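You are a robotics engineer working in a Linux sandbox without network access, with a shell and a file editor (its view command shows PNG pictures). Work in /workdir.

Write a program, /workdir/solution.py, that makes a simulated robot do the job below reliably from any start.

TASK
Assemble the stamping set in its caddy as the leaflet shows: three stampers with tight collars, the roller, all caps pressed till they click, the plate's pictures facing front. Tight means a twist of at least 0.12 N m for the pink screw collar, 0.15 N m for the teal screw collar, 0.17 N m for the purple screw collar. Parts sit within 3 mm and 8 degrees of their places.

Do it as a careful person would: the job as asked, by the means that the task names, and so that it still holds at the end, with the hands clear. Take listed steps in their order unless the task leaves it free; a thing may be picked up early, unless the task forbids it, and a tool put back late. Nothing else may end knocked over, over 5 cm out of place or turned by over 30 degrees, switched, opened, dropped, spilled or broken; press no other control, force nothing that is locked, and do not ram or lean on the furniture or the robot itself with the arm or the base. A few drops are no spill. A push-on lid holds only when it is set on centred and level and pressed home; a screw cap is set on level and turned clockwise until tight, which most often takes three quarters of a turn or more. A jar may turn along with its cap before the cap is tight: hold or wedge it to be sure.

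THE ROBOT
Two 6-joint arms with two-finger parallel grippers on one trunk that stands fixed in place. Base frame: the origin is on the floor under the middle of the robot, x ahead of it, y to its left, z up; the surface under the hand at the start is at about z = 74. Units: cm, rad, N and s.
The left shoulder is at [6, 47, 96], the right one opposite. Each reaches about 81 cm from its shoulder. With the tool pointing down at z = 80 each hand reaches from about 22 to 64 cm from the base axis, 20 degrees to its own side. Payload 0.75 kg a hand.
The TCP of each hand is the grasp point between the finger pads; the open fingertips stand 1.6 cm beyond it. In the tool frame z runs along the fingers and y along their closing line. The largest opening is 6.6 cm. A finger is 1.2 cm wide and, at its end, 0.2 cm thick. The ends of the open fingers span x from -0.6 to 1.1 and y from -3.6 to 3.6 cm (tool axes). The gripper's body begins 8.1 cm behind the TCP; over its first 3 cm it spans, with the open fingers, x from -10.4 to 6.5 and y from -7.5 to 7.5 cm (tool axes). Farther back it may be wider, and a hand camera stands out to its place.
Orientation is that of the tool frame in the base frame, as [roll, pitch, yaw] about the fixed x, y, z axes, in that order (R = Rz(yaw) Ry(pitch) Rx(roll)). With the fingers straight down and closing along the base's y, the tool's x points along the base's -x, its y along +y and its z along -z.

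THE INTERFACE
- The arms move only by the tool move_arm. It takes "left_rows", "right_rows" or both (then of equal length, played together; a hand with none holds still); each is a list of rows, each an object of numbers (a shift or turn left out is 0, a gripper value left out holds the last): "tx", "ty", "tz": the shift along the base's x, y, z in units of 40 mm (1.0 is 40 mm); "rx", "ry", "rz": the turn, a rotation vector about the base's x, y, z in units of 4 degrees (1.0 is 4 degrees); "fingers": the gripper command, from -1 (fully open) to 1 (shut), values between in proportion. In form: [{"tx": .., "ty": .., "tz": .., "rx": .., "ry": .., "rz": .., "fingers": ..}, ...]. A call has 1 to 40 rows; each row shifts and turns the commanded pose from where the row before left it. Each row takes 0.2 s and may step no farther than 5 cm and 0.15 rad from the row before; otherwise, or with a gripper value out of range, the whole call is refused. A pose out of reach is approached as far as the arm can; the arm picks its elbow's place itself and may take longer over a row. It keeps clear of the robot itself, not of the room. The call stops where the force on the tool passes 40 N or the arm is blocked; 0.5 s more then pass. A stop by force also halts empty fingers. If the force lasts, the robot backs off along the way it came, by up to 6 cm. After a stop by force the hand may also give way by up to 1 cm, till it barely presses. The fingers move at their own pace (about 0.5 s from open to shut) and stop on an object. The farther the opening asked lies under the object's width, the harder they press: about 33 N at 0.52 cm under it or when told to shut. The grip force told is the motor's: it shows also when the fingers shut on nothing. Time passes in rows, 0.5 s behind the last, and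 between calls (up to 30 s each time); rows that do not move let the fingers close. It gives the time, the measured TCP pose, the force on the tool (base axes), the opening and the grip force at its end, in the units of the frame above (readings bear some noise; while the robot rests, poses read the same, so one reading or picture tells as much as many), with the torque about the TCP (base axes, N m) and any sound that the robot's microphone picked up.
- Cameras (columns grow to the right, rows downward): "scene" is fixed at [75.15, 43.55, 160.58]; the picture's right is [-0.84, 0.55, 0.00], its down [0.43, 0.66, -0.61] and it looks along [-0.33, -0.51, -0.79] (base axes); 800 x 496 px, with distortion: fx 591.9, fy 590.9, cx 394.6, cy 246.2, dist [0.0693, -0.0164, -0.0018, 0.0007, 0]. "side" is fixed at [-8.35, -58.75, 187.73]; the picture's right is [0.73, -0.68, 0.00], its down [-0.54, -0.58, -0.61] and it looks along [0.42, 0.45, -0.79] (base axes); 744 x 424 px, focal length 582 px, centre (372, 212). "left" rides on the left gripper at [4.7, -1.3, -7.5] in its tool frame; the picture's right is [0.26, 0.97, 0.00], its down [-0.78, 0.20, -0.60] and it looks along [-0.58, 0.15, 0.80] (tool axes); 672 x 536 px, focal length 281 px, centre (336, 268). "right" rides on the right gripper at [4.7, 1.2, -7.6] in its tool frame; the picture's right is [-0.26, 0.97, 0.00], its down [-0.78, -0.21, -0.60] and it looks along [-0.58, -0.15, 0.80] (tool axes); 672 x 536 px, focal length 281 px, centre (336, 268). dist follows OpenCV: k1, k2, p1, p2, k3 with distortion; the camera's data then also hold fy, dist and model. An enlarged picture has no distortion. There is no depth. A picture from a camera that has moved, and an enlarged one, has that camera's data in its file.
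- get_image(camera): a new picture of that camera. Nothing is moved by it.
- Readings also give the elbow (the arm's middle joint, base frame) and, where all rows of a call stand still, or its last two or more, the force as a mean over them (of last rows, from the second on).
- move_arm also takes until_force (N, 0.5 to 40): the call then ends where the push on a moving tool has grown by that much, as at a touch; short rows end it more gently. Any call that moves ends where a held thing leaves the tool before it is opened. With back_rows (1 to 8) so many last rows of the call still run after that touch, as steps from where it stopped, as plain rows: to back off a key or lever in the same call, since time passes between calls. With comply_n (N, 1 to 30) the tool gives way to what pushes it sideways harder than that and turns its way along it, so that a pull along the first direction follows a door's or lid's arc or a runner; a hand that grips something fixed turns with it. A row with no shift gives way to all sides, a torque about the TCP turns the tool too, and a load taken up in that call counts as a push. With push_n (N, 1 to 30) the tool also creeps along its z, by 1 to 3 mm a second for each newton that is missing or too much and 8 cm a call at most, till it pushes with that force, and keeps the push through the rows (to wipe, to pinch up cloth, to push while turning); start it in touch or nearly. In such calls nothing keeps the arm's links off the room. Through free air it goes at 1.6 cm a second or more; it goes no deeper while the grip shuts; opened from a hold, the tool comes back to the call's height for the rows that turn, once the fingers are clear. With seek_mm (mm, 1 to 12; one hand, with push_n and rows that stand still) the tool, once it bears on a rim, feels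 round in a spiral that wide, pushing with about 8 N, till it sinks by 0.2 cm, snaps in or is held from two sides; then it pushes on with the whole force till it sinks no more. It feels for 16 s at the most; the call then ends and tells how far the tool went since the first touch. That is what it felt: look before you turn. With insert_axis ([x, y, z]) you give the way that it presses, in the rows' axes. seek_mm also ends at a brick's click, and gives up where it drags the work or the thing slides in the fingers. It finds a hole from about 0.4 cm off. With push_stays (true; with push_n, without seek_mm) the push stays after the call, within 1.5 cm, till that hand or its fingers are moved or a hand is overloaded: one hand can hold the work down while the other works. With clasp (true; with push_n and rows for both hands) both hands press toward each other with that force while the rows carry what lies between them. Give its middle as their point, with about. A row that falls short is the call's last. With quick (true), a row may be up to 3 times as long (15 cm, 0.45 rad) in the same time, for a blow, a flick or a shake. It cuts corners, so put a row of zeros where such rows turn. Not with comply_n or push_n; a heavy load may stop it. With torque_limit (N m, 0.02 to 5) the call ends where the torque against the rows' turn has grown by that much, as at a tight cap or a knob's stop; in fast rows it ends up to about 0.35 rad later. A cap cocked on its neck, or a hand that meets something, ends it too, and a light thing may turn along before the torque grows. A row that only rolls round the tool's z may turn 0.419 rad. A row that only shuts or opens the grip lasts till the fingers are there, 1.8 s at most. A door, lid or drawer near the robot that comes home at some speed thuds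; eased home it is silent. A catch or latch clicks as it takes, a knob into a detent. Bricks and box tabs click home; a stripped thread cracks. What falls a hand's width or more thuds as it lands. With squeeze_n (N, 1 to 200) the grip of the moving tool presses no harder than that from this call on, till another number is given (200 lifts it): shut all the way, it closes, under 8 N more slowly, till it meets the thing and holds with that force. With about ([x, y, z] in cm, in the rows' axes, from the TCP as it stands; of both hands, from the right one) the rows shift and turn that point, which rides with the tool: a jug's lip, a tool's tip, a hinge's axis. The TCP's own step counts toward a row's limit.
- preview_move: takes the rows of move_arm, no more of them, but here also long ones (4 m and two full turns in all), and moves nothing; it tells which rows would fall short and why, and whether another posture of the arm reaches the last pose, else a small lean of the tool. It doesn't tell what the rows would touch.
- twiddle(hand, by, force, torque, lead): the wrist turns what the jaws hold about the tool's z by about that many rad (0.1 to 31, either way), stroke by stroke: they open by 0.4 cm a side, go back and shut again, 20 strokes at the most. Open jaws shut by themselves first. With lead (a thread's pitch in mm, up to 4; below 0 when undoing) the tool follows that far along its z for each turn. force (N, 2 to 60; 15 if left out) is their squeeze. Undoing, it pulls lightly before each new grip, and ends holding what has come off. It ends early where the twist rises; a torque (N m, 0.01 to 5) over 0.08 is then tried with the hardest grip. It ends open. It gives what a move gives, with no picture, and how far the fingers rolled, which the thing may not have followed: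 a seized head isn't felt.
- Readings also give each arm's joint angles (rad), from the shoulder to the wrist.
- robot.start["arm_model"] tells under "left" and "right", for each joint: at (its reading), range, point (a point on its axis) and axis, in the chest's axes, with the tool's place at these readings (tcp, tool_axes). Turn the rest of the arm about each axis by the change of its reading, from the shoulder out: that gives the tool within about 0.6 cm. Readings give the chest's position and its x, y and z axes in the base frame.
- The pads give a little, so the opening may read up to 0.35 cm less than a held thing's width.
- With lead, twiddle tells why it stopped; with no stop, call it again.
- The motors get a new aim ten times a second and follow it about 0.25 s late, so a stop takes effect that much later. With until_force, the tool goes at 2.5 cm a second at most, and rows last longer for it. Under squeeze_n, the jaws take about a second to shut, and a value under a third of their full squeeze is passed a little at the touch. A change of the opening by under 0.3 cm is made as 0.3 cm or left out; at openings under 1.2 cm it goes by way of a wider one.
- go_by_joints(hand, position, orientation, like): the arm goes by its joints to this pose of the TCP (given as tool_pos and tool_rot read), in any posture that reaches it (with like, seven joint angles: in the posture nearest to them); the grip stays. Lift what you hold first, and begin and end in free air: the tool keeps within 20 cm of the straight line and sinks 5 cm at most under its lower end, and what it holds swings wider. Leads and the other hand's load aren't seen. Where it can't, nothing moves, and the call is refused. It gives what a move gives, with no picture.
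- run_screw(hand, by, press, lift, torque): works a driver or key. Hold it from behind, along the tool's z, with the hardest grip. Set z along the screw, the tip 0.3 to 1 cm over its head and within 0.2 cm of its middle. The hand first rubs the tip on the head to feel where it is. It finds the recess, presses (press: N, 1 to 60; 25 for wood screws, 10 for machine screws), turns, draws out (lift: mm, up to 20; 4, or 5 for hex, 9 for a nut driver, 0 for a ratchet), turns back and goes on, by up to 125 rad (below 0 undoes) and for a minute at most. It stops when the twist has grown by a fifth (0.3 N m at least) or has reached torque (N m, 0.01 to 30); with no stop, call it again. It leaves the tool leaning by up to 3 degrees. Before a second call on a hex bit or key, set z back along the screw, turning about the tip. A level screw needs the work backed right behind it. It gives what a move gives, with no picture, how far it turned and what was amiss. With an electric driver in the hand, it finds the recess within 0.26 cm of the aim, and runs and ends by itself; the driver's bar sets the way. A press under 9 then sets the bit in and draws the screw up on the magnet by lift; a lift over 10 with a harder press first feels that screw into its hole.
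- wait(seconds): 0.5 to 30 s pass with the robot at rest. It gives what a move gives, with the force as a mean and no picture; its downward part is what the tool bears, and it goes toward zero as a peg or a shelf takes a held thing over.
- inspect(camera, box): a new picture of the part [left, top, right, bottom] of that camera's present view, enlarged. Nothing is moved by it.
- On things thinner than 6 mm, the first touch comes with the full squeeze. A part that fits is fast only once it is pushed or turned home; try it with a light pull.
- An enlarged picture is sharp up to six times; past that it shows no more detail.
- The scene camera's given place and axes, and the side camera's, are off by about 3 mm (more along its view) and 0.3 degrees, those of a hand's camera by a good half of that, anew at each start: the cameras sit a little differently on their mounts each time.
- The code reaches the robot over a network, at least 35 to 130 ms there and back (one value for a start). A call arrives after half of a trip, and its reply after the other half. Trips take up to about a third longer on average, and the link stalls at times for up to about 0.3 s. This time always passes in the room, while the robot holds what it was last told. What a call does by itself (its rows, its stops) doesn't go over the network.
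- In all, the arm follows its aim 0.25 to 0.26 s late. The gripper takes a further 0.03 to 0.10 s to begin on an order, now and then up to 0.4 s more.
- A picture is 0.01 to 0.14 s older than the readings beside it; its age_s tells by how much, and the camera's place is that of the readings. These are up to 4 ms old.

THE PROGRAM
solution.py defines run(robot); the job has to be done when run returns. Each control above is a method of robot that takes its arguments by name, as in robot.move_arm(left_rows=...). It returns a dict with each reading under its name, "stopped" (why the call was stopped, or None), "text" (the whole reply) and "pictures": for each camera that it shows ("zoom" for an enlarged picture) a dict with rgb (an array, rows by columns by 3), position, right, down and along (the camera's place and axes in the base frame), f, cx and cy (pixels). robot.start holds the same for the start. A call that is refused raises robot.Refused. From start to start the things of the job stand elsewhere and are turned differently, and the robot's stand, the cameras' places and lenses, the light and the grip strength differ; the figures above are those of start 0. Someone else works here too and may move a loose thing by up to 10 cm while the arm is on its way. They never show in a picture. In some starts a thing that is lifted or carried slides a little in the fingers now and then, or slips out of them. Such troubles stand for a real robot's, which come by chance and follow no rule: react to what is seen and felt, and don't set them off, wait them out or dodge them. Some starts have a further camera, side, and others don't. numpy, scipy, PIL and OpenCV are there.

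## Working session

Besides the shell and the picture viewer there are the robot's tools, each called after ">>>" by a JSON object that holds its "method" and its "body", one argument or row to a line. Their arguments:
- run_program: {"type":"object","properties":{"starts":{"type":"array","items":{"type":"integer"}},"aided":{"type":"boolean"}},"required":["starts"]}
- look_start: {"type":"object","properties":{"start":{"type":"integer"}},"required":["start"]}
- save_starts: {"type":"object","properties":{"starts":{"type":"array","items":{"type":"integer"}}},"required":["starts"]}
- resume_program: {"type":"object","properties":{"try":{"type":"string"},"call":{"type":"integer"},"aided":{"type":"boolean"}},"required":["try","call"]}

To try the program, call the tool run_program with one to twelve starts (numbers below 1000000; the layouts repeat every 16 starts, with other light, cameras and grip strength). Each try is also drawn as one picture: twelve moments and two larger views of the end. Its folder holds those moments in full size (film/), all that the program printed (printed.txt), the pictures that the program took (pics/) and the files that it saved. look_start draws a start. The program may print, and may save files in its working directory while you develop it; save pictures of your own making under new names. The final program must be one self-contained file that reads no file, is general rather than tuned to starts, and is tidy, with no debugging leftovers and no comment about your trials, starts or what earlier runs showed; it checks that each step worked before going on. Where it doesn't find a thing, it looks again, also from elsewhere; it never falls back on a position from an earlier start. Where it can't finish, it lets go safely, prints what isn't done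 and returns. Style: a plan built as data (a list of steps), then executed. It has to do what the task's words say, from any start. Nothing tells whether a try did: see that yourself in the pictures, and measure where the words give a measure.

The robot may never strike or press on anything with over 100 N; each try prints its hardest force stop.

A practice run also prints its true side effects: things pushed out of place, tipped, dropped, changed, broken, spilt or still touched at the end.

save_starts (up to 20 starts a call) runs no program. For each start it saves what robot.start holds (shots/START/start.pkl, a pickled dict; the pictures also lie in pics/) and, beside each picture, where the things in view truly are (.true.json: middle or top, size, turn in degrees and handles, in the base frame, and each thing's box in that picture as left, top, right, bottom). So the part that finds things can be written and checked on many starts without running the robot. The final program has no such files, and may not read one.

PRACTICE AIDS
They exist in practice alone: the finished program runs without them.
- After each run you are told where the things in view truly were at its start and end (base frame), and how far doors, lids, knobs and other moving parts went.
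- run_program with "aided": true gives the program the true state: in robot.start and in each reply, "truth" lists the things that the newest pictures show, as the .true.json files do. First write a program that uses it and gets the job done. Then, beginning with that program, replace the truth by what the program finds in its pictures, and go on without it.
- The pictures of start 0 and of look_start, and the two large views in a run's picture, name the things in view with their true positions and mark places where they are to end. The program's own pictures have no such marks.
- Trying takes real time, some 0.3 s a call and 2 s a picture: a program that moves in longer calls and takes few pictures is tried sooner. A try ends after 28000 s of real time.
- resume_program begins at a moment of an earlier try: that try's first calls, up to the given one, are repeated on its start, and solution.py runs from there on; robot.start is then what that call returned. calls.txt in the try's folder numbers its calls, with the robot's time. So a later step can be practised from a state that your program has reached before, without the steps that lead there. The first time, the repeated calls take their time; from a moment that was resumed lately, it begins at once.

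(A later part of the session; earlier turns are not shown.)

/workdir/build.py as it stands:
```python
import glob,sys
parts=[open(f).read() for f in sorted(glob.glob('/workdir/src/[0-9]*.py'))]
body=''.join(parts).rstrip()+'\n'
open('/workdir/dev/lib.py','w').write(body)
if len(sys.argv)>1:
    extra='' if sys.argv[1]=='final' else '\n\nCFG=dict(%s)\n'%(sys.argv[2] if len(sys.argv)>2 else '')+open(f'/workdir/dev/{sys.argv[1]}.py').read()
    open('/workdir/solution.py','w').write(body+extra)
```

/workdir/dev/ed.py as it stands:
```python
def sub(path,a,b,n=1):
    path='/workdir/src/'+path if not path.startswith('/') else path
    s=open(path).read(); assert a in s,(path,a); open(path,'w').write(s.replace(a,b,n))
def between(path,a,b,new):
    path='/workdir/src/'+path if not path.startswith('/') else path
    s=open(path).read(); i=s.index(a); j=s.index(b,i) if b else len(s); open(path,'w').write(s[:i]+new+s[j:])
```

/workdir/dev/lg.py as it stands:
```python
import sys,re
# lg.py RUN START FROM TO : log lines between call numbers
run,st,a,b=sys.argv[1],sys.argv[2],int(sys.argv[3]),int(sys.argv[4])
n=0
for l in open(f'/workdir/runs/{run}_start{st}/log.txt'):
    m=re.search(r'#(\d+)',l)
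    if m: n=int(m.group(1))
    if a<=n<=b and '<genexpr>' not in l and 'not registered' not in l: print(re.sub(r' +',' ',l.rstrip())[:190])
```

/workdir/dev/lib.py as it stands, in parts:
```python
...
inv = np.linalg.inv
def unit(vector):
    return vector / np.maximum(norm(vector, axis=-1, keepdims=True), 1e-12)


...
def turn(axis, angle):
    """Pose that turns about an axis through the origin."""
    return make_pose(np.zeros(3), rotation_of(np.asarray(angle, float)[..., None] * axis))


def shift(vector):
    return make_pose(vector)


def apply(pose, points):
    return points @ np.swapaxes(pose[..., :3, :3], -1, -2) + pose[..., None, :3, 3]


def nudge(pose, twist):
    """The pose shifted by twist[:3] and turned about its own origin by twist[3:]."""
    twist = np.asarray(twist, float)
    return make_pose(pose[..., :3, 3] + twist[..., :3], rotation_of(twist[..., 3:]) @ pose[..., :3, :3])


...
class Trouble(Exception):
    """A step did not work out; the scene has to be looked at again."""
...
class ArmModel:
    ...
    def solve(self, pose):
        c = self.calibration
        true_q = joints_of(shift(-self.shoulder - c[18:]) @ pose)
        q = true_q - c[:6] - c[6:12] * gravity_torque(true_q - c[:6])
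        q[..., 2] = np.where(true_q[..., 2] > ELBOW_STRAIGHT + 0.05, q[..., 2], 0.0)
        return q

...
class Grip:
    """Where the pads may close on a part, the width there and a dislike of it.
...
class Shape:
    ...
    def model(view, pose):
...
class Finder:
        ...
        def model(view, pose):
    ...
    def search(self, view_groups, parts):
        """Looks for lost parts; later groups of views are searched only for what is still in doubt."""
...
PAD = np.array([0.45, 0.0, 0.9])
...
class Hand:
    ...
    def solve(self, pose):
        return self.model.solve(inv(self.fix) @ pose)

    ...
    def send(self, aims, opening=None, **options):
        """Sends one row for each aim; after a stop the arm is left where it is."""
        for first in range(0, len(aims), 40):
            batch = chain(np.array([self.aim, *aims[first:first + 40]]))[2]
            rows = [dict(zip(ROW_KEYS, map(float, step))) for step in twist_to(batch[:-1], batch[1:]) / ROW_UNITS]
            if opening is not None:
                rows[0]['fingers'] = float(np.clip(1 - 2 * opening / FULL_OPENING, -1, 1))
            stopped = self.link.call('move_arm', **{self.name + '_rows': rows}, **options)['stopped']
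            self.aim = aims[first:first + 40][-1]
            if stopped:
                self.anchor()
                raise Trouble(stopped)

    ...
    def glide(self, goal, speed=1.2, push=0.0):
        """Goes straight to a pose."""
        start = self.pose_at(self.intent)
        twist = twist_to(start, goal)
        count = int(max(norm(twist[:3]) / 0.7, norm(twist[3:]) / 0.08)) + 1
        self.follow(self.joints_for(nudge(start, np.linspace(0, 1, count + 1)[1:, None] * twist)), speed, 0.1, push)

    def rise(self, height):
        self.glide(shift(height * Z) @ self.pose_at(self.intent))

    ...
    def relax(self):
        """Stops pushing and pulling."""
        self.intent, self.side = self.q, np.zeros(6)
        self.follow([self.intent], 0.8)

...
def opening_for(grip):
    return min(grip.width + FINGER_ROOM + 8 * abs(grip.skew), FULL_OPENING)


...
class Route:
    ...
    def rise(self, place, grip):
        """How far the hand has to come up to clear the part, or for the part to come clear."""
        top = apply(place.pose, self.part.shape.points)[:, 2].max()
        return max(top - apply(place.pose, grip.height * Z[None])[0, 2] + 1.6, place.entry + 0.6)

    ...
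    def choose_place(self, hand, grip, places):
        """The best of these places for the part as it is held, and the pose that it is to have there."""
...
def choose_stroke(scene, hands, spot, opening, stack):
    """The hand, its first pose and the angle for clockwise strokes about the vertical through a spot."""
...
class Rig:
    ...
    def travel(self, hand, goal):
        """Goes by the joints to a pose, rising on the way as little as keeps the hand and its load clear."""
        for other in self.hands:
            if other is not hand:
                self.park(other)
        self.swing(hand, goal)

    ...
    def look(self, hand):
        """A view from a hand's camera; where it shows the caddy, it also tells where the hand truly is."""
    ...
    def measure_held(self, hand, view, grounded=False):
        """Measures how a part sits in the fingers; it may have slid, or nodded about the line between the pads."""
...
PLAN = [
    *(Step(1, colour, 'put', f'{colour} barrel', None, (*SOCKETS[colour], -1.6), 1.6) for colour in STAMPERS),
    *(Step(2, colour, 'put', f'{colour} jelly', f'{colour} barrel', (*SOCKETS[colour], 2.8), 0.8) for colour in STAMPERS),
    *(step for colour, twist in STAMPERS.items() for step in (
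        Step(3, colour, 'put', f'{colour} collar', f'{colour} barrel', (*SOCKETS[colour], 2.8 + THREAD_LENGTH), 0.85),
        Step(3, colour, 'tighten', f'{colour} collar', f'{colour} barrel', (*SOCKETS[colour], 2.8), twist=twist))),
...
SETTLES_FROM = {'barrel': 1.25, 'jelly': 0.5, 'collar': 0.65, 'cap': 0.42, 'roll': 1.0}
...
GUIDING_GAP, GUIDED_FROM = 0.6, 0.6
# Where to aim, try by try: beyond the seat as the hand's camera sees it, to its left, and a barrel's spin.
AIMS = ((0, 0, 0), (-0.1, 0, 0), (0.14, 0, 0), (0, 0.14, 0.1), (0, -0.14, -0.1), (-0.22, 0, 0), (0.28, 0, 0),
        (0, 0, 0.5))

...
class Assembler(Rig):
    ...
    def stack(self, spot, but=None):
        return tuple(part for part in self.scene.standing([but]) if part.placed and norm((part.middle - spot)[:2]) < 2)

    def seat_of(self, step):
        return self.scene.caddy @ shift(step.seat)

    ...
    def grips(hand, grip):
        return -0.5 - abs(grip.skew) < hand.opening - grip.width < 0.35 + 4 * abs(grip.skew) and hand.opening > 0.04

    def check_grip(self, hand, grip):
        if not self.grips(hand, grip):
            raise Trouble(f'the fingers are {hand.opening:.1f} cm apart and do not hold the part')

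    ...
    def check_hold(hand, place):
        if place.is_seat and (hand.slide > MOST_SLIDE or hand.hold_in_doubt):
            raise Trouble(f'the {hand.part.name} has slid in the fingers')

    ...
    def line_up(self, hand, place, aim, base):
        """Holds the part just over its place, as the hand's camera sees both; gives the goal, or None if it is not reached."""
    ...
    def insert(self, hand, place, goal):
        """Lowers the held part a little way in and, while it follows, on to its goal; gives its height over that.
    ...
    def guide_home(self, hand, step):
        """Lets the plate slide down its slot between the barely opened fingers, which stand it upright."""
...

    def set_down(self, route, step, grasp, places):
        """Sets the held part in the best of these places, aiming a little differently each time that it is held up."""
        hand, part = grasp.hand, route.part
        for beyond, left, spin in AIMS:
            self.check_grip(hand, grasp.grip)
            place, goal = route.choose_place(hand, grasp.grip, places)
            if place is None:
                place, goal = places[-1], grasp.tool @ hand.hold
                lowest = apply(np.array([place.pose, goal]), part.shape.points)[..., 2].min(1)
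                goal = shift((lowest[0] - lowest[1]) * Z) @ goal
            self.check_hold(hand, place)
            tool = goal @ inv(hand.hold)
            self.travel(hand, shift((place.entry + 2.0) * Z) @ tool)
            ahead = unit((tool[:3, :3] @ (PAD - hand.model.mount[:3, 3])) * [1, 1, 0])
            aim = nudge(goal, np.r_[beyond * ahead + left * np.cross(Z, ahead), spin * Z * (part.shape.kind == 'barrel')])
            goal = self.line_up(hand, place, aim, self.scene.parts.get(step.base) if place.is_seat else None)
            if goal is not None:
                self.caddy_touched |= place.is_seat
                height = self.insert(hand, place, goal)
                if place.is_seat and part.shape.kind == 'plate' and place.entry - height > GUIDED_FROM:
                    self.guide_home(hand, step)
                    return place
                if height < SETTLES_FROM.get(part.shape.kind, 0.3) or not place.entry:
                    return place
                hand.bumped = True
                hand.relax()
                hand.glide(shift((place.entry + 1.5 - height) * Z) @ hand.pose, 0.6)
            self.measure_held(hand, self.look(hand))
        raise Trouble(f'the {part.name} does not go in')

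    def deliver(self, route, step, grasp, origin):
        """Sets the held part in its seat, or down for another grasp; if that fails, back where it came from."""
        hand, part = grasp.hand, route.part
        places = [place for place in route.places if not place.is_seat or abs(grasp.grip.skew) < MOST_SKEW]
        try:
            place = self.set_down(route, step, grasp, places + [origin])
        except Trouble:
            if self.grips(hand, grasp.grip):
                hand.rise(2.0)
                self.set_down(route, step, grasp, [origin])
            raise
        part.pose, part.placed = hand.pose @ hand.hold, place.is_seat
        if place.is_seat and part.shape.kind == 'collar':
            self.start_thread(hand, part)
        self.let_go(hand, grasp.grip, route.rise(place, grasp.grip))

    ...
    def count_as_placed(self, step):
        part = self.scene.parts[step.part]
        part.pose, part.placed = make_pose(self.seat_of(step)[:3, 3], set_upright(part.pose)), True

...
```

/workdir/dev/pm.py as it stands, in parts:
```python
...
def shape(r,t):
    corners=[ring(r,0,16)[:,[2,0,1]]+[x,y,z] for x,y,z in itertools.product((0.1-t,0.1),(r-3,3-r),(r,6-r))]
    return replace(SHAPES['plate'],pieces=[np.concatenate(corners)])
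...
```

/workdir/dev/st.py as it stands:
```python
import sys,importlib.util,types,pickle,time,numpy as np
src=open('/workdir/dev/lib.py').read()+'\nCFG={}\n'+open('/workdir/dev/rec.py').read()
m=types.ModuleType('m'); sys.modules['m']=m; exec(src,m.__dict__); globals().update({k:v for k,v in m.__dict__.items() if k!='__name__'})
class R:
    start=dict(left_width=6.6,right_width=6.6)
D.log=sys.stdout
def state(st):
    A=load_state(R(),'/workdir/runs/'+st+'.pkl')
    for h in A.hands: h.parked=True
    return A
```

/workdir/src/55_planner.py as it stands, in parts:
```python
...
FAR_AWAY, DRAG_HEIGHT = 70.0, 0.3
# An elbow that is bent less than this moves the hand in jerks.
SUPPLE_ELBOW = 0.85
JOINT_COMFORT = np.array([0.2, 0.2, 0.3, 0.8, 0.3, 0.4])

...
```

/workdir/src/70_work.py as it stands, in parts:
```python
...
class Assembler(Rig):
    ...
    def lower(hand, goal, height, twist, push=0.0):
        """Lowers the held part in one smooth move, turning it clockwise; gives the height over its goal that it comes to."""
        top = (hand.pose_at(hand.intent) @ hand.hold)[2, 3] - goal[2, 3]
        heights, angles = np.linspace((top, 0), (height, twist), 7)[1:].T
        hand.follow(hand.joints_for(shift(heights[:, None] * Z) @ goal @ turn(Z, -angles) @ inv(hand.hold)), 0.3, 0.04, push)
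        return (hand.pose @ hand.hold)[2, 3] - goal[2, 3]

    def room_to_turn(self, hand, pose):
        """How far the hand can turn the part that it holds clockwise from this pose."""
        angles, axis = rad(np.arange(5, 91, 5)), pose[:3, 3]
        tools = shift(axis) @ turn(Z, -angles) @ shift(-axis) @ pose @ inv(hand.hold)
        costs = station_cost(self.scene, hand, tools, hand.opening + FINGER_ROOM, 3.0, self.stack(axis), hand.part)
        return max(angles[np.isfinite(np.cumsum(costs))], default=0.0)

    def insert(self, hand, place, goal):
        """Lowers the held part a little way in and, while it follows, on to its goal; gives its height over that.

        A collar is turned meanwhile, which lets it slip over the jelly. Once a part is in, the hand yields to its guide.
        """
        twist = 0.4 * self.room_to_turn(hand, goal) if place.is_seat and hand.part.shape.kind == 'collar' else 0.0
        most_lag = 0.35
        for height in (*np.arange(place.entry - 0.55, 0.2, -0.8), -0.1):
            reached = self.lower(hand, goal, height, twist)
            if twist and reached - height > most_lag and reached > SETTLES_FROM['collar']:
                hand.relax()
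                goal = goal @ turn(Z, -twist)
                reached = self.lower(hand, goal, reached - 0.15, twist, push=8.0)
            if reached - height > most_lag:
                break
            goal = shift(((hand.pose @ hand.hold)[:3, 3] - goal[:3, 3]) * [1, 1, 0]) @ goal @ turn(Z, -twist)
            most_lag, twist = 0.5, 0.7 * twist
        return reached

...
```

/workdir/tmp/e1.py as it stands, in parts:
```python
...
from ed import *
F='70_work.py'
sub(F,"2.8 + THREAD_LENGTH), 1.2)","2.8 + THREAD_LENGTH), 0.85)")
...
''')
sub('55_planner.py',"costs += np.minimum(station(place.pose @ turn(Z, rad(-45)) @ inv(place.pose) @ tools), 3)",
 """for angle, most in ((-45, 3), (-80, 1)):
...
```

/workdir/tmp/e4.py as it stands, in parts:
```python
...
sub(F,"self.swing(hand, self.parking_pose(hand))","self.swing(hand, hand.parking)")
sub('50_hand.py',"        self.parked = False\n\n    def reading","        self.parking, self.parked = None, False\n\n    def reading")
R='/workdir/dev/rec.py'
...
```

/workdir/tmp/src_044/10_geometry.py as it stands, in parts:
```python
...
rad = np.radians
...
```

```bash
cd /workdir; python build.py; cd dev; cat > sk.py <<'E'
from st import *
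import glob,re
for d in sorted(glob.glob('/workdir/runs/04[01]_start*')):
    f=sorted(glob.glob(d+'/state7_*.pkl'))
    if not f: continue
    A=state(f[0][len('/workdir/runs/'):-4]); s=int(d.split('start')[1]); out=[]
    for step in PLAN:
        if step.action=='tighten':
            c=A.scene.parts[step.part]; axis=A.seat_of(step)[:3,3]; grip=Grip(0.7,2*c.shape.radius)
            A.count_as_placed(step)
            hand,first,sweep=choose_stroke(A.scene,A.hands,axis+0.9*Z,opening_for(grip),A.stack(c.middle))
            q=hand.model.solve(shift(axis)@turn(Z,np.linspace(-sweep,0,13))@shift(-axis)@first)
            out.append('%s %s t%.0f sw%3.0f q1 %.2f el %.2f'%(step.unit[:2],hand.name[0],np.degrees(np.arccos(-first[2,2])),np.degrees(sweep),q[:,1].max(),q[:,2].min()))
    print(s,s%16,A.scene.caddy[:2,3].round(),' | '.join(out))
E
python sk.py
```

```text
80 0 [54. -2.] pu r t22 sw105 q1 0.99 el 0.81 | te l t22 sw 90 q1 1.07 el 0.67 | pi l t16 sw105 q1 1.02 el 0.73
81 1 [49. -2.] pu r t10 sw105 q1 0.93 el 0.91 | te l t10 sw105 q1 1.06 el 0.65 | pi l t10 sw105 q1 0.91 el 0.95
82 2 [49. -7.] pu r t10 sw105 q1 0.86 el 1.03 | te r t10 sw105 q1 1.04 el 0.68 | pi l t28 sw105 q1 1.01 el 0.82
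83 3 [53. -5.] pu r t10 sw105 q1 0.93 el 0.89 | te r t22 sw105 q1 1.08 el 0.65 | pi l t28 sw105 q1 1.02 el 0.78
84 4 [54. -2.] pu r t28 sw105 q1 0.99 el 0.84 | te l t22 sw 90 q1 1.05 el 0.69 | pi l t16 sw105 q1 1.01 el 0.74
85 5 [43. -2.] pu r t10 sw105 q1 0.77 el 1.21 | te l t10 sw105 q1 0.96 el 0.84 | pi l t10 sw105 q1 0.76 el 1.23
86 6 [53. -2.] pu r t22 sw105 q1 0.97 el 0.85 | te l t28 sw 90 q1 1.08 el 0.66 | pi l t28 sw105 q1 1.03 el 0.78
89 9 [49. -7.] pu r t10 sw105 q1 0.80 el 1.17 | te r t10 sw105 q1 1.04 el 0.71 | pi l t28 sw105 q1 1.01 el 0.81
90 10 [44. -2.] pu r t10 sw105 q1 0.80 el 1.17 | te l t10 sw105 q1 0.99 el 0.79 | pi l t10 sw105 q1 0.77 el 1.20
95 15 [49. -6.] pu r t10 sw105 q1 0.77 el 1.22 | te r t10 sw105 q1 1.02 el 0.73 | pi l t28 sw105 q1 1.03 el 0.75
123 11 [54. -1.] pu r t22 sw105 q1 0.98 el 0.83 | te l t22 sw 75 q1 1.08 el 0.66 | pi l t22 sw105 q1 1.00 el 0.80
124 12 [54. -2.] pu r t22 sw105 q1 1.01 el 0.79 | te l t22 sw 90 q1 1.09 el 0.62 | pi l t22 sw105 q1 1.03 el 0.75
128 0 [54. -2.] pu r t22 sw105 q1 0.99 el 0.82 | te l t22 sw 90 q1 1.07 el 0.66 | pi l t16 sw105 q1 1.02 el 0.73
130 2 [49. -7.] pu r t10 sw105 q1 0.80 el 1.16 | te r t10 sw105 q1 1.04 el 0.69 | pi l t28 sw105 q1 1.02 el 0.79
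131 3 [54. -7.] pu r t10 sw105 q1 0.93 el 0.90 | te r t22 sw105 q1 1.07 el 0.66 | pi l t28 sw105 q1 1.04 el 0.75
132 4 [54. -2.] pu r t22 sw105 q1 0.98 el 0.83 | te l t22 sw 90 q1 1.04 el 0.70 | pi l t16 sw105 q1 1.01 el 0.74
134 6 [53. -1.] pu r t22 sw105 q1 0.97 el 0.84 | te l t28 sw 90 q1 1.07 el 0.68 | pi l t22 sw105 q1 1.03 el 0.73
137 9 [49. -7.] pu r t10 sw105 q1 0.79 el 1.17 | te r t10 sw105 q1 1.03 el 0.72 | pi l t28 sw105 q1 1.01 el 0.80
138 10 [43. -3.] pu r t10 sw105 q1 0.79 el 1.17 | te l t10 sw105 q1 1.00 el 0.77 | pi l t10 sw105 q1 0.78 el 1.19
140 12 [54. -2.] pu r t22 sw105 q1 1.01 el 0.79 | te l t22 sw 90 q1 1.09 el 0.61 | pi l t16 sw105 q1 1.00 el 0.78
91 11 [53. -2.] pu r t22 sw105 q1 0.98 el 0.83 | te l t22 sw 75 q1 1.08 el 0.65 | pi l t16 sw105 q1 1.04 el 0.70
92 12 [53. -2.] pu r t22 sw105 q1 1.01 el 0.79 | te l t22 sw 90 q1 1.09 el 0.62 | pi l t16 sw105 q1 1.00 el 0.77
```

```bash
cd /workdir; grep -h -A400 "put .* collar" runs/04[01]_start*/log.txt | grep -E "INS .*collar seat" | sed 's/ \+/ /g' | cut -c1-150 | sort -u | awk '{print}' | head -90
```

```text
 #1114 INS pink collar seat 0.18 F [ -8. -12. 3.] | -11 d6,4 tw36 | 28 d13,9 tw25
 #363 INS purple collar seat 0.16 F [9. 9. 0.] | -11 d4,2 tw36 | 26 d1,8 tw25
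 #364 INS purple collar seat 0.03 F [-11. -9. 2.] | -21 d-9,-12 tw36 | 13 d8,8 tw25
 #365 INS purple collar seat 0.13 F [-10. -12. 2.] | -16 d5,1 tw36 | 23 d5,-6 tw25
 #384 INS purple collar seat 0.14 F [-13. -11. 3.] | -7 d-4,-4 tw36 | 24 d0,5 tw25
 #387 INS purple collar seat 0.15 F [-7. -7. 4.] | 12 d11,5 tw36 | 25 d7,-7 tw25
 #389 INS purple collar seat 0.15 F [-11. -12. 2.] | 2 d0,0 tw36 | 25 d11,-1 tw25
 #403 INS purple collar seat 0.10 F [11. 10. 7.] | 38 d23,8 tw34 | PUSH -42 d-6,-3 tw34 | 20 d19,11 tw24
 #414 INS purple collar seat 0.08 F [ -7. -10. 4.] | 40 d21,4 tw36 | PUSH -48 d-8,-10 tw36 | 18 d-3,5 tw25
 #424 INS purple collar seat 0.15 F [-10. -10. 4.] | -13 d3,0 tw36 | 25 d11,8 tw25
 #428 INS purple collar seat 0.14 F [ 8. 7. -1.] | -10 d5,0 tw36 | 24 d-0,2 tw25
 #436 INS purple collar seat 0.24 F [-11. -11. 2.] | -5 d-4,-6 tw36 | 34 d-2,6 tw25
 #441 INS purple collar seat 0.18 F [-10. -10. 2.] | 8 d-1,-5 tw36 | 28 d-1,8 tw25
 #446 INS purple collar seat 0.17 F [8. 8. 2.] | -7 d1,1 tw36 | 27 d6,-0 tw25
 #448 INS purple collar seat 0.18 F [ 9. 10. -0.] | 54 d16,10 tw36 | PUSH -49 d-4,-12 tw36 | 28 d0,2 tw25
 #455 INS purple collar seat 0.29 F [-11. -15. 1.] | 42 d13,5 tw36 | PUSH -35 d-19,-3 tw36 | 39 d-10,17 tw25
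 #465 INS purple collar seat 0.07 F [-1. -2. 5.] | 6 d2,2 tw36 | 17 d-0,-10 tw25
 #465 INS purple collar seat 0.10 F [-12. -12. 4.] | 1 d6,-0 tw36 | 20 d8,3 tw25
 #465 INS purple collar seat 0.20 F [-12. -12. 4.] | -10 d1,2 tw30 | 30 d11,2 tw21
 #473 INS purple collar seat 0.13 F [-11. -12. 3.] | 12 d1,-7 tw36 | 23 d1,11 tw25
 #505 INS purple collar seat 0.18 F [-11. -10. 2.] | -10 d-1,1 tw36 | 28 d13,9 tw25
 #530 INS teal collar seat 0.18 F [-2. -5. 2.] | 29 d3,0 tw36 | 28 d9,0 tw25
 #532 INS purple collar seat 0.12 F [-10. -12. 2.] | 4 d6,-5 tw36 | 22 d-2,9 tw25
 #537 INS teal collar seat 0.21 F [-11. -13. 2.] | 20 d3,-4 tw36 | 31 d1,5 tw25
 #549 INS teal collar seat 0.16 F [-12. -13. 3.] | -8 d4,-2 tw36 | 26 d3,1 tw25
 #555 INS teal collar seat 0.05 F [ -8. -12. 3.] | -18 d5,-0 tw36 | 15 d5,-0 tw25
 #573 INS teal collar seat 0.16 F [-5. -6. 3.] | -9 d-3,-7 tw22 | 26 d10,11 tw15
 #578 INS teal collar seat 0.13 F [ -8. -12. 2.] | -13 d-2,-5 tw36 | 23 d1,4 tw25
 #585 INS teal collar seat 0.12 F [-4. -6. 3.] | 34 d15,6 tw36 | 22 d4,-5 tw25
 #589 INS teal collar seat 0.18 F [-12. -13. 3.] | -11 d2,4 tw22 | 28 d3,2 tw15
 #598 INS teal collar seat 0.12 F [-2. -2. -2.] | 26 d13,6 tw36 | 22 d1,5 tw25
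 #607 INS teal collar seat 0.17 F [-10. -14. 3.] | -13 d-0,2 tw20 | 27 d1,1 tw14
 #607 INS teal collar seat 0.21 F [-5. -7. 2.] | -9 d-9,-6 tw22 | 31 d3,7 tw15
 #615 INS teal collar seat 0.20 F [ -9. -12. 2.] | 6 d-6,-7 tw36 | 30 d7,4 tw25
 #619 INS teal collar seat 0.19 F [-10. -14. 4.] | -6 d2,0 tw20 | 29 d7,6 tw14
 #622 INS teal collar seat 0.15 F [ -9. -16. 3.] | -4 d2,-5 tw36 | 25 d7,6 tw25
 #630 INS teal collar seat 0.20 F [-11. 9. 4.] | -16 d5,-6 tw32 | 30 d7,-24 tw22
 #639 INS teal collar seat 0.13 F [-11. -15. 2.] | 49 d7,10 tw36 | PUSH -53 d-29,-18 tw36 | 23 d-17,14 tw25
 #644 INS teal collar seat 0.19 F [ -8. -10. 3.] | 34 d18,11 tw22 | 29 d8,7 tw15
 #646 INS teal collar seat 0.19 F [ -8. -10. 4.] | -3 d-8,-6 tw22 | 29 d11,11 tw15
 #646 INS teal collar seat 0.23 F [ -8. -14. 4.] | 9 d10,4 tw24 | 33 d11,4 tw17
 #676 INS teal collar seat 0.14 F [-12. -15. 2.] | 17 d18,1 tw20 | 24 d5,9 tw14
 #702 INS teal collar seat 0.19 F [-10. -13. 3.] | 5 d3,-0 tw24 | 29 d3,6 tw17
 #708 INS pink collar seat 0.22 F [ -8. -13. 2.] | 42 d10,1 tw22 | PUSH -41 d-38,-24 tw22 | 32 d-16,3 tw15
 #719 INS pink collar seat 0.18 F [ -8. -17. 4.] | 9 d-1,7 tw22 | 28 d12,0 tw15
 #721 INS pink collar seat 0.22 F [-11. -13. 4.] | -11 d-4,-6 tw24 | 32 d16,-1 tw17
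 #741 INS purple collar seat 0.11 F [ 6. 5. -4.] | -14 d-2,7 tw36 | 21 d7,-1 tw25
 #752 INS pink collar seat 0.16 F [ -9. -13. 2.] | -3 d6,-5 tw36 | 26 d9,6 tw25
 #768 INS pink collar seat 0.13 F [-1. -1. 4.] | -14 d9,-4 tw36 | 23 d12,5 tw25
 #778 INS pink collar seat 0.21 F [-4. -8. 2.] | 6 d-1,5 tw22 | 31 d7,10 tw15
 #778 INS pink collar seat 0.50 F [ -9. -16. 5.] | 65 d21,15 tw22 | PUSH -26 d-20,-10 tw22 | 60 d11,-8 tw15
 #792 INS pink collar seat 0.66 F [-6. -9. 7.] | 66 d39,19 tw20 | PUSH -15 d12,-3 tw20
 #794 INS pink collar seat 0.59 F [-10. -16. 4.] | 61 d25,16 tw20 | PUSH -64 d-14,-15 tw20 | 69 d29,13 tw14
 #795 INS pink collar seat 0.22 F [ -9. -14. 3.] | -8 d-10,-6 tw16 | 32 d7,8 tw11
 #805 INS pink collar seat 0.23 F [ -9. -16. 4.] | -6 d2,6 tw36 | 33 d11,6 tw25
 #806 INS pink collar seat 0.17 F [-10. -14. 3.] | 4 d10,-2 tw20 | 27 d2,5 tw14
 #816 INS pink collar seat 0.19 F [ -7. -14. 2.] | 16 d18,8 tw22 | 29 d9,7 tw15
 #823 INS pink collar seat 0.73 F [ -6. -11. 7.] | 86 d35,17 tw20 | PUSH -28 d0,-10 tw20
 #829 INS pink collar seat 0.10 F [-11. -15. 3.] | -14 d4,-2 tw36 | 20 d8,1 tw25
 #851 INS pink collar seat 0.38 F [ -9. -15. 4.] | 16 d4,5 tw20 | 48 d23,13 tw14
 #857 INS pink collar seat 0.21 F [-12. 9. 2.] | 11 d8,-8 tw36 | 31 d1,-12 tw25
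 #864 INS pink collar seat 0.42 F [ -9. -14. 4.] | 28 d11,11 tw18 | 52 d16,11 tw13
 #871 INS pink collar seat 0.16 F [-12. 9. 2.] | 9 d5,-5 tw36 | 26 d5,-11 tw25
 #875 INS pink collar seat 0.14 F [ -7. -12. 5.] | -16 d-12,-7 tw16 | 24 d1,-0 tw11
 #878 INS pink collar seat 0.19 F [ -7. -13. 4.] | -14 d-12,-12 tw18 | 29 d-0,3 tw13
 #923 INS pink collar seat 0.12 F [-13. 10. 2.] | 3 d3,-3 tw36 | 22 d0,-8 tw25
 #925 INS teal collar seat 0.21 F [ -9. -12. 3.] | -10 d0,0 tw36 | 31 d4,6 tw25
 #934 INS pink collar seat 0.44 F [-10. -16. 4.] | 62 d19,16 tw18 | PUSH -62 d-10,-13 tw18 | 54 d18,4 tw13
```

```bash
cd /workdir; python - <<'E'
import glob,re
for f in sorted(glob.glob('runs/04[01]_start*/log.txt')):
    cur=None; pl=None
    for l in open(f):
        if l.startswith('STEP'): cur=l.split()
        if 'place seat' in l: pl=l
        if 'INS' in l and 'collar seat' in l:
            q=re.search(r'q \[(.*)\]',pl).group(1).split()
            if float(q[1])>1.0: print(f[5:17],cur[3],pl.split()[2:7],q[1:3],re.sub(' +',' ',l.split('|',1)[1].strip()))
E
```

```text
040_start80/ pink ['right', 'tilt', '47', 'az', '66'] ['1.04', '0.86'] -14 d-12,-12 tw18 | 29 d-0,3 tw13
040_start84/ pink ['right', 'tilt', '47', 'az', '69'] ['1.05', '0.84'] 66 d39,19 tw20 | PUSH -15 d12,-3 tw20
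040_start84/ pink ['right', 'tilt', '46', 'az', '67'] ['1.04', '0.85'] 28 d11,11 tw18 | 52 d16,11 tw13
040_start86/ pink ['right', 'tilt', '45', 'az', '68'] ['1.04', '0.85'] 4 d10,-2 tw20 | 27 d2,5 tw14
041_start123 pink ['right', 'tilt', '47', 'az', '69'] ['1.04', '0.85'] 86 d35,17 tw20 | PUSH -28 d0,-10 tw20
041_start123 pink ['right', 'tilt', '45', 'az', '62'] ['1.02', '0.89'] -16 d-12,-7 tw16 | 24 d1,-0 tw11
041_start128 pink ['right', 'tilt', '46', 'az', '63'] ['1.04', '0.87'] -8 d-10,-6 tw16 | 32 d7,8 tw11
041_start132 pink ['right', 'tilt', '47', 'az', '69'] ['1.05', '0.84'] 61 d25,16 tw20 | PUSH -64 d-14,-15 tw20 | 69 d29,13 tw14
041_start134 pink ['right', 'tilt', '46', 'az', '68'] ['1.04', '0.86'] 16 d4,5 tw20 | 48 d23,13 tw14
041_start91/ pink ['right', 'tilt', '47', 'az', '66'] ['1.03', '0.88'] 62 d19,16 tw18 | PUSH -62 d-10,-13 tw18 | 54 d18,4 tw13
```

```bash
cd /workdir; grep -E "STOP|TROUBLE" runs/04[01]_start*/log.txt | sed 's/ \+/ /g; s/runs\///; s/\/log.txt//' | cut -c1-170
```

```text
040_start82: TROUBLE #299 the teal barrel does not go in
040_start82: TROUBLE #444 the purple barrel does not sit right
040_start85: TROUBLE #348 the pink jelly is not where it was
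040_start86: #1361 move_arm STOP stopped in row 2 (right hand): the force on the tool passed its limit at 40 N (the readings are from after the 
040_start86: TROUBLE #1381 stopped in row 2 (right hand): the force on the tool passed its limit at 40 N (the readings are from after the stop); the commanded pose is now
040_start86: #1439 move_arm STOP stopped in row 9 (right hand): the force on the tool passed its limit at 40 N (the readings are from after the 
040_start86: TROUBLE #1440 stopped in row 9 (right hand): the force on the tool passed its limit at 40 N (the readings are from after the stop); the commanded pose is now
040_start91: TROUBLE #198 the purple barrel is not where it was
040_start91: #310 move_arm STOP stopped in row 7 (left hand): the held thing left the tool; the commanded pose is now the measured one 
040_start91: TROUBLE #311 stopped in row 7 (left hand): the held thing left the tool; the commanded pose is now the measured one
040_start91: TROUBLE #378 the purple barrel is not where it was
040_start91: TROUBLE #614 the pink barrel does not go in
040_start91: TROUBLE #681 the purple barrel is not where it was
040_start91: TROUBLE #746 the pink barrel is not where it was
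040_start91: TROUBLE #811 the purple barrel is not where it was
040_start91: TROUBLE #876 the pink barrel is not where it was
040_start92: #84 move_arm STOP stopped in row 6 (left hand): the held thing left the tool; the commanded pose is now the measured one 
040_start92: TROUBLE #85 stopped in row 6 (left hand): the held thing left the tool; the commanded pose is now the measured one
040_start92: TROUBLE #188 no grasp takes the teal barrel to its place
040_start92: TROUBLE #207 no grasp takes the teal barrel to its place
040_start92: TROUBLE #221 no grasp takes the teal barrel to its place
040_start92: TROUBLE #235 no grasp takes the teal barrel to its place
040_start92: TROUBLE #249 no grasp takes the teal barrel to its place
040_start92: TROUBLE #263 no grasp takes the teal barrel to its place
040_start92: TROUBLE #277 no grasp takes the teal barrel to its place
040_start95: TROUBLE #138 the purple barrel does not sit right
040_start95: TROUBLE #342 the pink jelly is not where it was
040_start95: TROUBLE #1081 the pink cap does not sit right
041_start123: TROUBLE #1418 the plate does not go home
041_start123: TROUBLE #1470 no grasp takes the plate to its place
041_start123: TROUBLE #1527 no grasp takes the plate to its place
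041_start123: TROUBLE #1584 no grasp takes the plate to its place
041_start123: TROUBLE #1641 no grasp takes the plate to its place
041_start123: TROUBLE #1698 no grasp takes the plate to its place
041_start123: TROUBLE #1755 no grasp takes the plate to its place
041_start123: TROUBLE #1812 no grasp takes the plate to its place
041_start124: TROUBLE #1463 the plate does not go home
041_start124: TROUBLE #1477 no grasp takes the plate to its place
041_start124: TROUBLE #1491 no grasp takes the plate to its place
041_start124: TROUBLE #1505 no grasp takes the plate to its place
041_start124: TROUBLE #1519 no grasp takes the plate to its place
041_start124: TROUBLE #1533 no grasp takes the plate to its place
041_start124: TROUBLE #1547 no grasp takes the plate to its place
041_start124: TROUBLE #1561 no grasp takes the plate to its place
041_start128: #1341 move_arm STOP stopped in row 2 (left hand): the force on the tool passed its limit at 40 N (the readings are from after the 
041_start128: TROUBLE #1496 the plate does not go in
041_start128: TROUBLE #1563 the plate is not where it was
041_start128: TROUBLE #1628 the plate is not where it was
041_start128: TROUBLE #1693 the plate is not where it was
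041_start128: TROUBLE #1758 the plate is not where it was
041_start128: TROUBLE #1823 the plate is not where it was
041_start128: TROUBLE #1888 the plate is not where it was
041_start128: TROUBLE #1953 the plate is not where it was
041_start132: TROUBLE #78 the fingers are 2.8 cm apart and do not hold the part
041_start132: TROUBLE #808 the pink collar does not show in its place
041_start132: TROUBLE #882 the fingers are 3.1 cm apart and do not hold the part
041_start132: TROUBLE #984 the pink barrel does not show in its place
041_start132: TROUBLE #1049 the pink jelly is not where it was
041_start132: TROUBLE #1123 the fingers are 3.1 cm apart and do not hold the part
041_start132: TROUBLE #1163 the fingers are 3.1 cm apart and do not hold the part
041_start132: TROUBLE #1203 the fingers are 3.1 cm apart and do not hold the part
041_start134: #194 move_arm STOP stopped in row 7 (left hand): the held thing left the tool; the commanded pose is now the measured one 
041_start134: TROUBLE #195 stopped in row 7 (left hand): the held thing left the tool; the commanded pose is now the measured one
041_start137: TROUBLE #1083 the pink cap does not sit right
041_start138: TROUBLE #234 the purple jelly is not where it was
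```

```bash
cd /workdir; cp -r src tmp/src_047; cd dev; python - <<'E'
from ed import *
sub('55_planner.py','''# An elbow that is bent less than this moves the hand in jerks.
SUPPLE_ELBOW = 0.85
''','''# A shoulder that is turned farther than this, or an elbow that is bent less, moves the hand in jerks.
SUPPLE_SHOULDER, SUPPLE_ELBOW = 1.1, 0.85
''')
sub('70_work.py','''        return max(angles[np.isfinite(np.cumsum(costs))], default=0.0)
''','''        costs[(hand.model.solve(tools)[:, 1] > SUPPLE_SHOULDER) & (angles > rad(20))] = np.inf
        return max(angles[np.isfinite(np.cumsum(costs))], default=0.0)
''')
sub('70_work.py','''                goal = goal @ turn(Z, -twist)
                reached = self.lower(hand, goal, reached - 0.15, twist, push=8.0)
''','''                return self.lower(hand, goal @ turn(Z, -twist), reached - 0.15, twist, push=8.0)
''')
E
cd ..; grep -n "SETBACKS\b" src/10_geometry.py src/00* 2>/dev/null; sed -n 1,100p src/10_geometry.py
```

```text
src/10_geometry.py:98:SETBACKS = (Trouble, ValueError, ArithmeticError, LookupError, cv2.error)
"""Assembles the stamping set in its caddy.

Lengths are in cm, angles in rad, forces in N. A pose is a 4 x 4 matrix.
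"""
import itertools
from collections import Counter
from dataclasses import dataclass, field, replace
from functools import partial

import cv2
import numpy as np
from scipy.optimize import least_squares
from scipy.spatial.transform import Rotation

# ---------------------------------------------------------------- geometry

X, Y, Z = np.eye(3)
DOWN = np.diag([-1.0, 1.0, -1.0, 1.0])
rad = np.radians
norm = np.linalg.norm
inv = np.linalg.inv


def unit(vector):
    return vector / np.maximum(norm(vector, axis=-1, keepdims=True), 1e-12)


def make_pose(position, rotation=np.eye(3)):
    position, rotation = np.asarray(position, float), np.asarray(rotation, float)
    pose = np.zeros(np.broadcast_shapes(position.shape[:-1], rotation.shape[:-2]) + (4, 4))
    pose[..., :3, :3], pose[..., :3, 3], pose[..., 3, 3] = rotation, position, 1.0
    return pose


def rotation_of(vector):
    vector = np.asarray(vector, float)
    return Rotation.from_rotvec(vector.reshape(-1, 3)).as_matrix().reshape(vector.shape + (3,))


def turn(axis, angle):
    """Pose that turns about an axis through the origin."""
    return make_pose(np.zeros(3), rotation_of(np.asarray(angle, float)[..., None] * axis))


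def shift(vector):
    return make_pose(vector)


def apply(pose, points):
    return points @ np.swapaxes(pose[..., :3, :3], -1, -2) + pose[..., None, :3, 3]


def nudge(pose, twist):
    """The pose shifted by twist[:3] and turned about its own origin by twist[3:]."""
    twist = np.asarray(twist, float)
    return make_pose(pose[..., :3, 3] + twist[..., :3], rotation_of(twist[..., 3:]) @ pose[..., :3, :3])


def twist_to(start, goal):
    """The twist that nudges start to goal."""
    change = goal[..., :3, :3] @ np.swapaxes(start[..., :3, :3], -1, -2)
    turned = Rotation.from_matrix(change.reshape(-1, 3, 3)).as_rotvec().reshape(change.shape[:-1])
    return np.concatenate([goal[..., :3, 3] - start[..., :3, 3], turned], -1)


def angle_between(a, b):
    return np.arccos(np.clip((unit(a) * unit(b)).sum(-1), -1, 1))


def heading(vector):
    return np.arctan2(vector[..., 1], vector[..., 0])


def compass(angle):
    """Level unit vectors with these headings."""
    return np.stack([np.cos(angle), np.sin(angle), np.zeros_like(angle)], -1)


def wrap(angle, period=2 * np.pi):
    return (angle + period / 2) % period - period / 2


def set_upright(pose):
    """The rotation about the vertical that is nearest to the pose's."""
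    return turn(Z, heading(pose[:3, 0]))[:3, :3]


def tool_frame(azimuth, tilt, roll=0.0):
    """Tool leaning by tilt from straight down, its fingers toward the azimuth."""
    return turn(Z, azimuth) @ turn(Y, -np.asarray(tilt)) @ DOWN @ turn(Z, roll)


class Trouble(Exception):
    """A step did not work out; the scene has to be looked at again."""


# A picture that makes no sense may also upset the fitting.
SETBACKS = (Trouble, ValueError, ArithmeticError, LookupError, cv2.error)
```

```bash
cd /workdir; python dev/lg.py 041 128 1318 1345 | cut -c1-260; grep -h "STOP" runs/041_start128/log.txt runs/040_start86/log.txt | sed 's/ \+/ /g' | cut -c100-330;  python dev/lg.py 040 86 1345 1363
```

```text
 #1318 measure_seated end cap s0.96 sup1.00 moved [ 0.02 -0. -0.03] err [ 0.15 -0.01 0.07] tilt 0/0
 => truth [51.5, -12.3, 86.6] tilt 0 yaw 170.0 off seat [-0.13 0.01 -0.1 ]
STEP 22 put plate #1318 t1942
 grasp left tilt 45 az -90 camz -0.7 q [-0.93 0.86 1.27 -0.98 0.52 1.37] h5.2 rise 2.6 6 0.2s
 #1328 locate s0.95 [ 37.98 -11.6 77.8 ] err [ 0.09 -0. 0. ] tilt 4/5
 grasp left tilt 45 az -94 camz -0.7 q [-0.91 0.89 1.22 -0.97 0.58 1.31] h5.2 rise 2.6 6 0.2s
 #1332 locate s0.95 [ 38.01 -11.55 77.78] err [ 0.12 0.05 -0.02] tilt 4/5
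 #1338 held s0.80 sup0.80 w0.10 foot [ 3.12 -0.06 5.91] err [ 0.08 0.14 -0.07] tilt 5/5
 #1340 held s0.64 sup0.64 w0.10 foot [3.04 0.03 5.97] err [-0.02 0.42 -0.22] tilt 6/5
 place seat left tilt 45 az -86 camz -0.7 q [-0.57 1.14 0.66 -0.79 0.93 1.36]
 #1341 move_arm STOP stopped in row 2 (left hand): the force on the tool passed its limit at 40 N (the readings are from after the
 place rest [ 37.79 -11.48 74.79] up [ 0.07 -0.02 1. ] v100.0 left tilt 44 az -94 camz -0.7 q [-0.91 0.89 1.18 -0.9 0.61 1.23]
the readings are from after the 
(the readings are from after the 
(the readings are from after the 
 #1350 held s0.92 sup0.92 w0.12 foot [ 1.12 -0.02 6.35] err [-0.01 0.03 0.18] tilt 5/5
 #1352 held s0.95 sup0.95 w0.12 foot [1.01 0.01 6.35] err [ 0.06 -0.07 0.27] tilt 5/5
 place seat right tilt 28 az 81 camz -0.5 q [ 0.58 1.15 0.51 0.46 1.14 -1.06]
 #1357 held s0.69 sup0.69 w0.12 foot [ 0.81 -0.03 6.4 ] err [ 0.08 -0.12 0.26] tilt 5/5
 #1361 move_arm STOP stopped in row 2 (right hand): the force on the tool passed its limit at 40 N (the readings are from after the
 restate True right [0. 0. 0. 0. 0. 0.] -> [ -0. 16. -20. -2. 13. 6.]
 place rest [ 37.23 -11.78 74.95] up [0.08 0.03 1. ] v100.0 right tilt 24 az 101 camz -0.4 q [ 0.63 0.48 1.82 0.66 0.71 -1.3 ]
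```

```bash
cd /workdir/dev; python - <<'E'
from ed import *
sub('10_geometry.py','''

# A picture that makes''','''

class Stopped(Trouble):
    """The robot has broken off a move."""


# A picture that makes''')
sub('50_hand.py','raise Trouble(stopped)','raise Stopped(stopped)')
between('70_work.py','    def set_down(self','    def deliver(self','''    def offer(self, route, step, grasp, places, correction):
        """Tries once to set the held part in the best of these places; gives that place, or None if the part is held up."""
        hand, part, (beyond, left, spin) = grasp.hand, route.part, correction
        place, goal = route.choose_place(hand, grasp.grip, places)
        if place is None:
            place, goal = places[-1], grasp.tool @ hand.hold
            lowest = apply(np.array([place.pose, goal]), part.shape.points)[..., 2].min(1)
            goal = shift((lowest[0] - lowest[1]) * Z) @ goal
        self.check_hold(hand, place)
        tool = goal @ inv(hand.hold)
        self.travel(hand, shift((place.entry + 2.0) * Z) @ tool)
        ahead = unit((tool[:3, :3] @ (PAD - hand.model.mount[:3, 3])) * [1, 1, 0])
        aim = nudge(goal, np.r_[beyond * ahead + left * np.cross(Z, ahead), spin * Z * (part.shape.kind == 'barrel')])
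        goal = self.line_up(hand, place, aim, self.scene.parts.get(step.base) if place.is_seat else None)
        if goal is None:
            return None
        self.caddy_touched |= place.is_seat
        height = self.insert(hand, place, goal)
        if place.is_seat and part.shape.kind == 'plate' and place.entry - height > GUIDED_FROM:
            self.guide_home(hand, step)
            return place
        if height < SETTLES_FROM.get(part.shape.kind, 0.3) or not place.entry:
            return place
        hand.bumped = True
        hand.relax()
        hand.glide(shift((place.entry + 1.5 - height) * Z) @ hand.pose, 0.6)
        return None

    def set_down(self, route, step, grasp, places):
        """Sets the held part down, aiming a little differently each time that it is held up; a second stop ends it."""
        hand, stopped_before = grasp.hand, False
        for correction in CORRECTIONS:
            self.check_grip(hand, grasp.grip)
            try:
                if place := self.offer(route, step, grasp, places, correction):
                    return place
            except Stopped:
                if stopped_before or not self.grips(hand, grasp.grip):
                    raise
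                stopped_before = hand.bumped = True
                hand.rise(2.0)
            self.measure_held(hand, self.look(hand))
        raise Trouble(f'the {route.part.name} does not go in')

''')
sub('70_work.py','''AIMS = ((0, 0, 0), (-0.1, 0, 0), (0.14, 0, 0), (0, 0.14, 0.1), (0, -0.14, -0.1), (-0.22, 0, 0), (0.28, 0, 0),
        (0, 0, 0.5))''','''CORRECTIONS = ((0, 0, 0), (-0.1, 0, 0), (0.14, 0, 0), (0, 0.14, 0.1), (0, -0.14, -0.1), (-0.22, 0, 0), (0.28, 0, 0),
               (0, 0, 0.5))''')
E
cd ..; python build.py rec "troubles=8"; python -c "import ast;ast.parse(open('solution.py').read())"; python -m pyflakes dev/lib.py 2>&1 | head
```

```text
python3.13: No module named pyflakes
```

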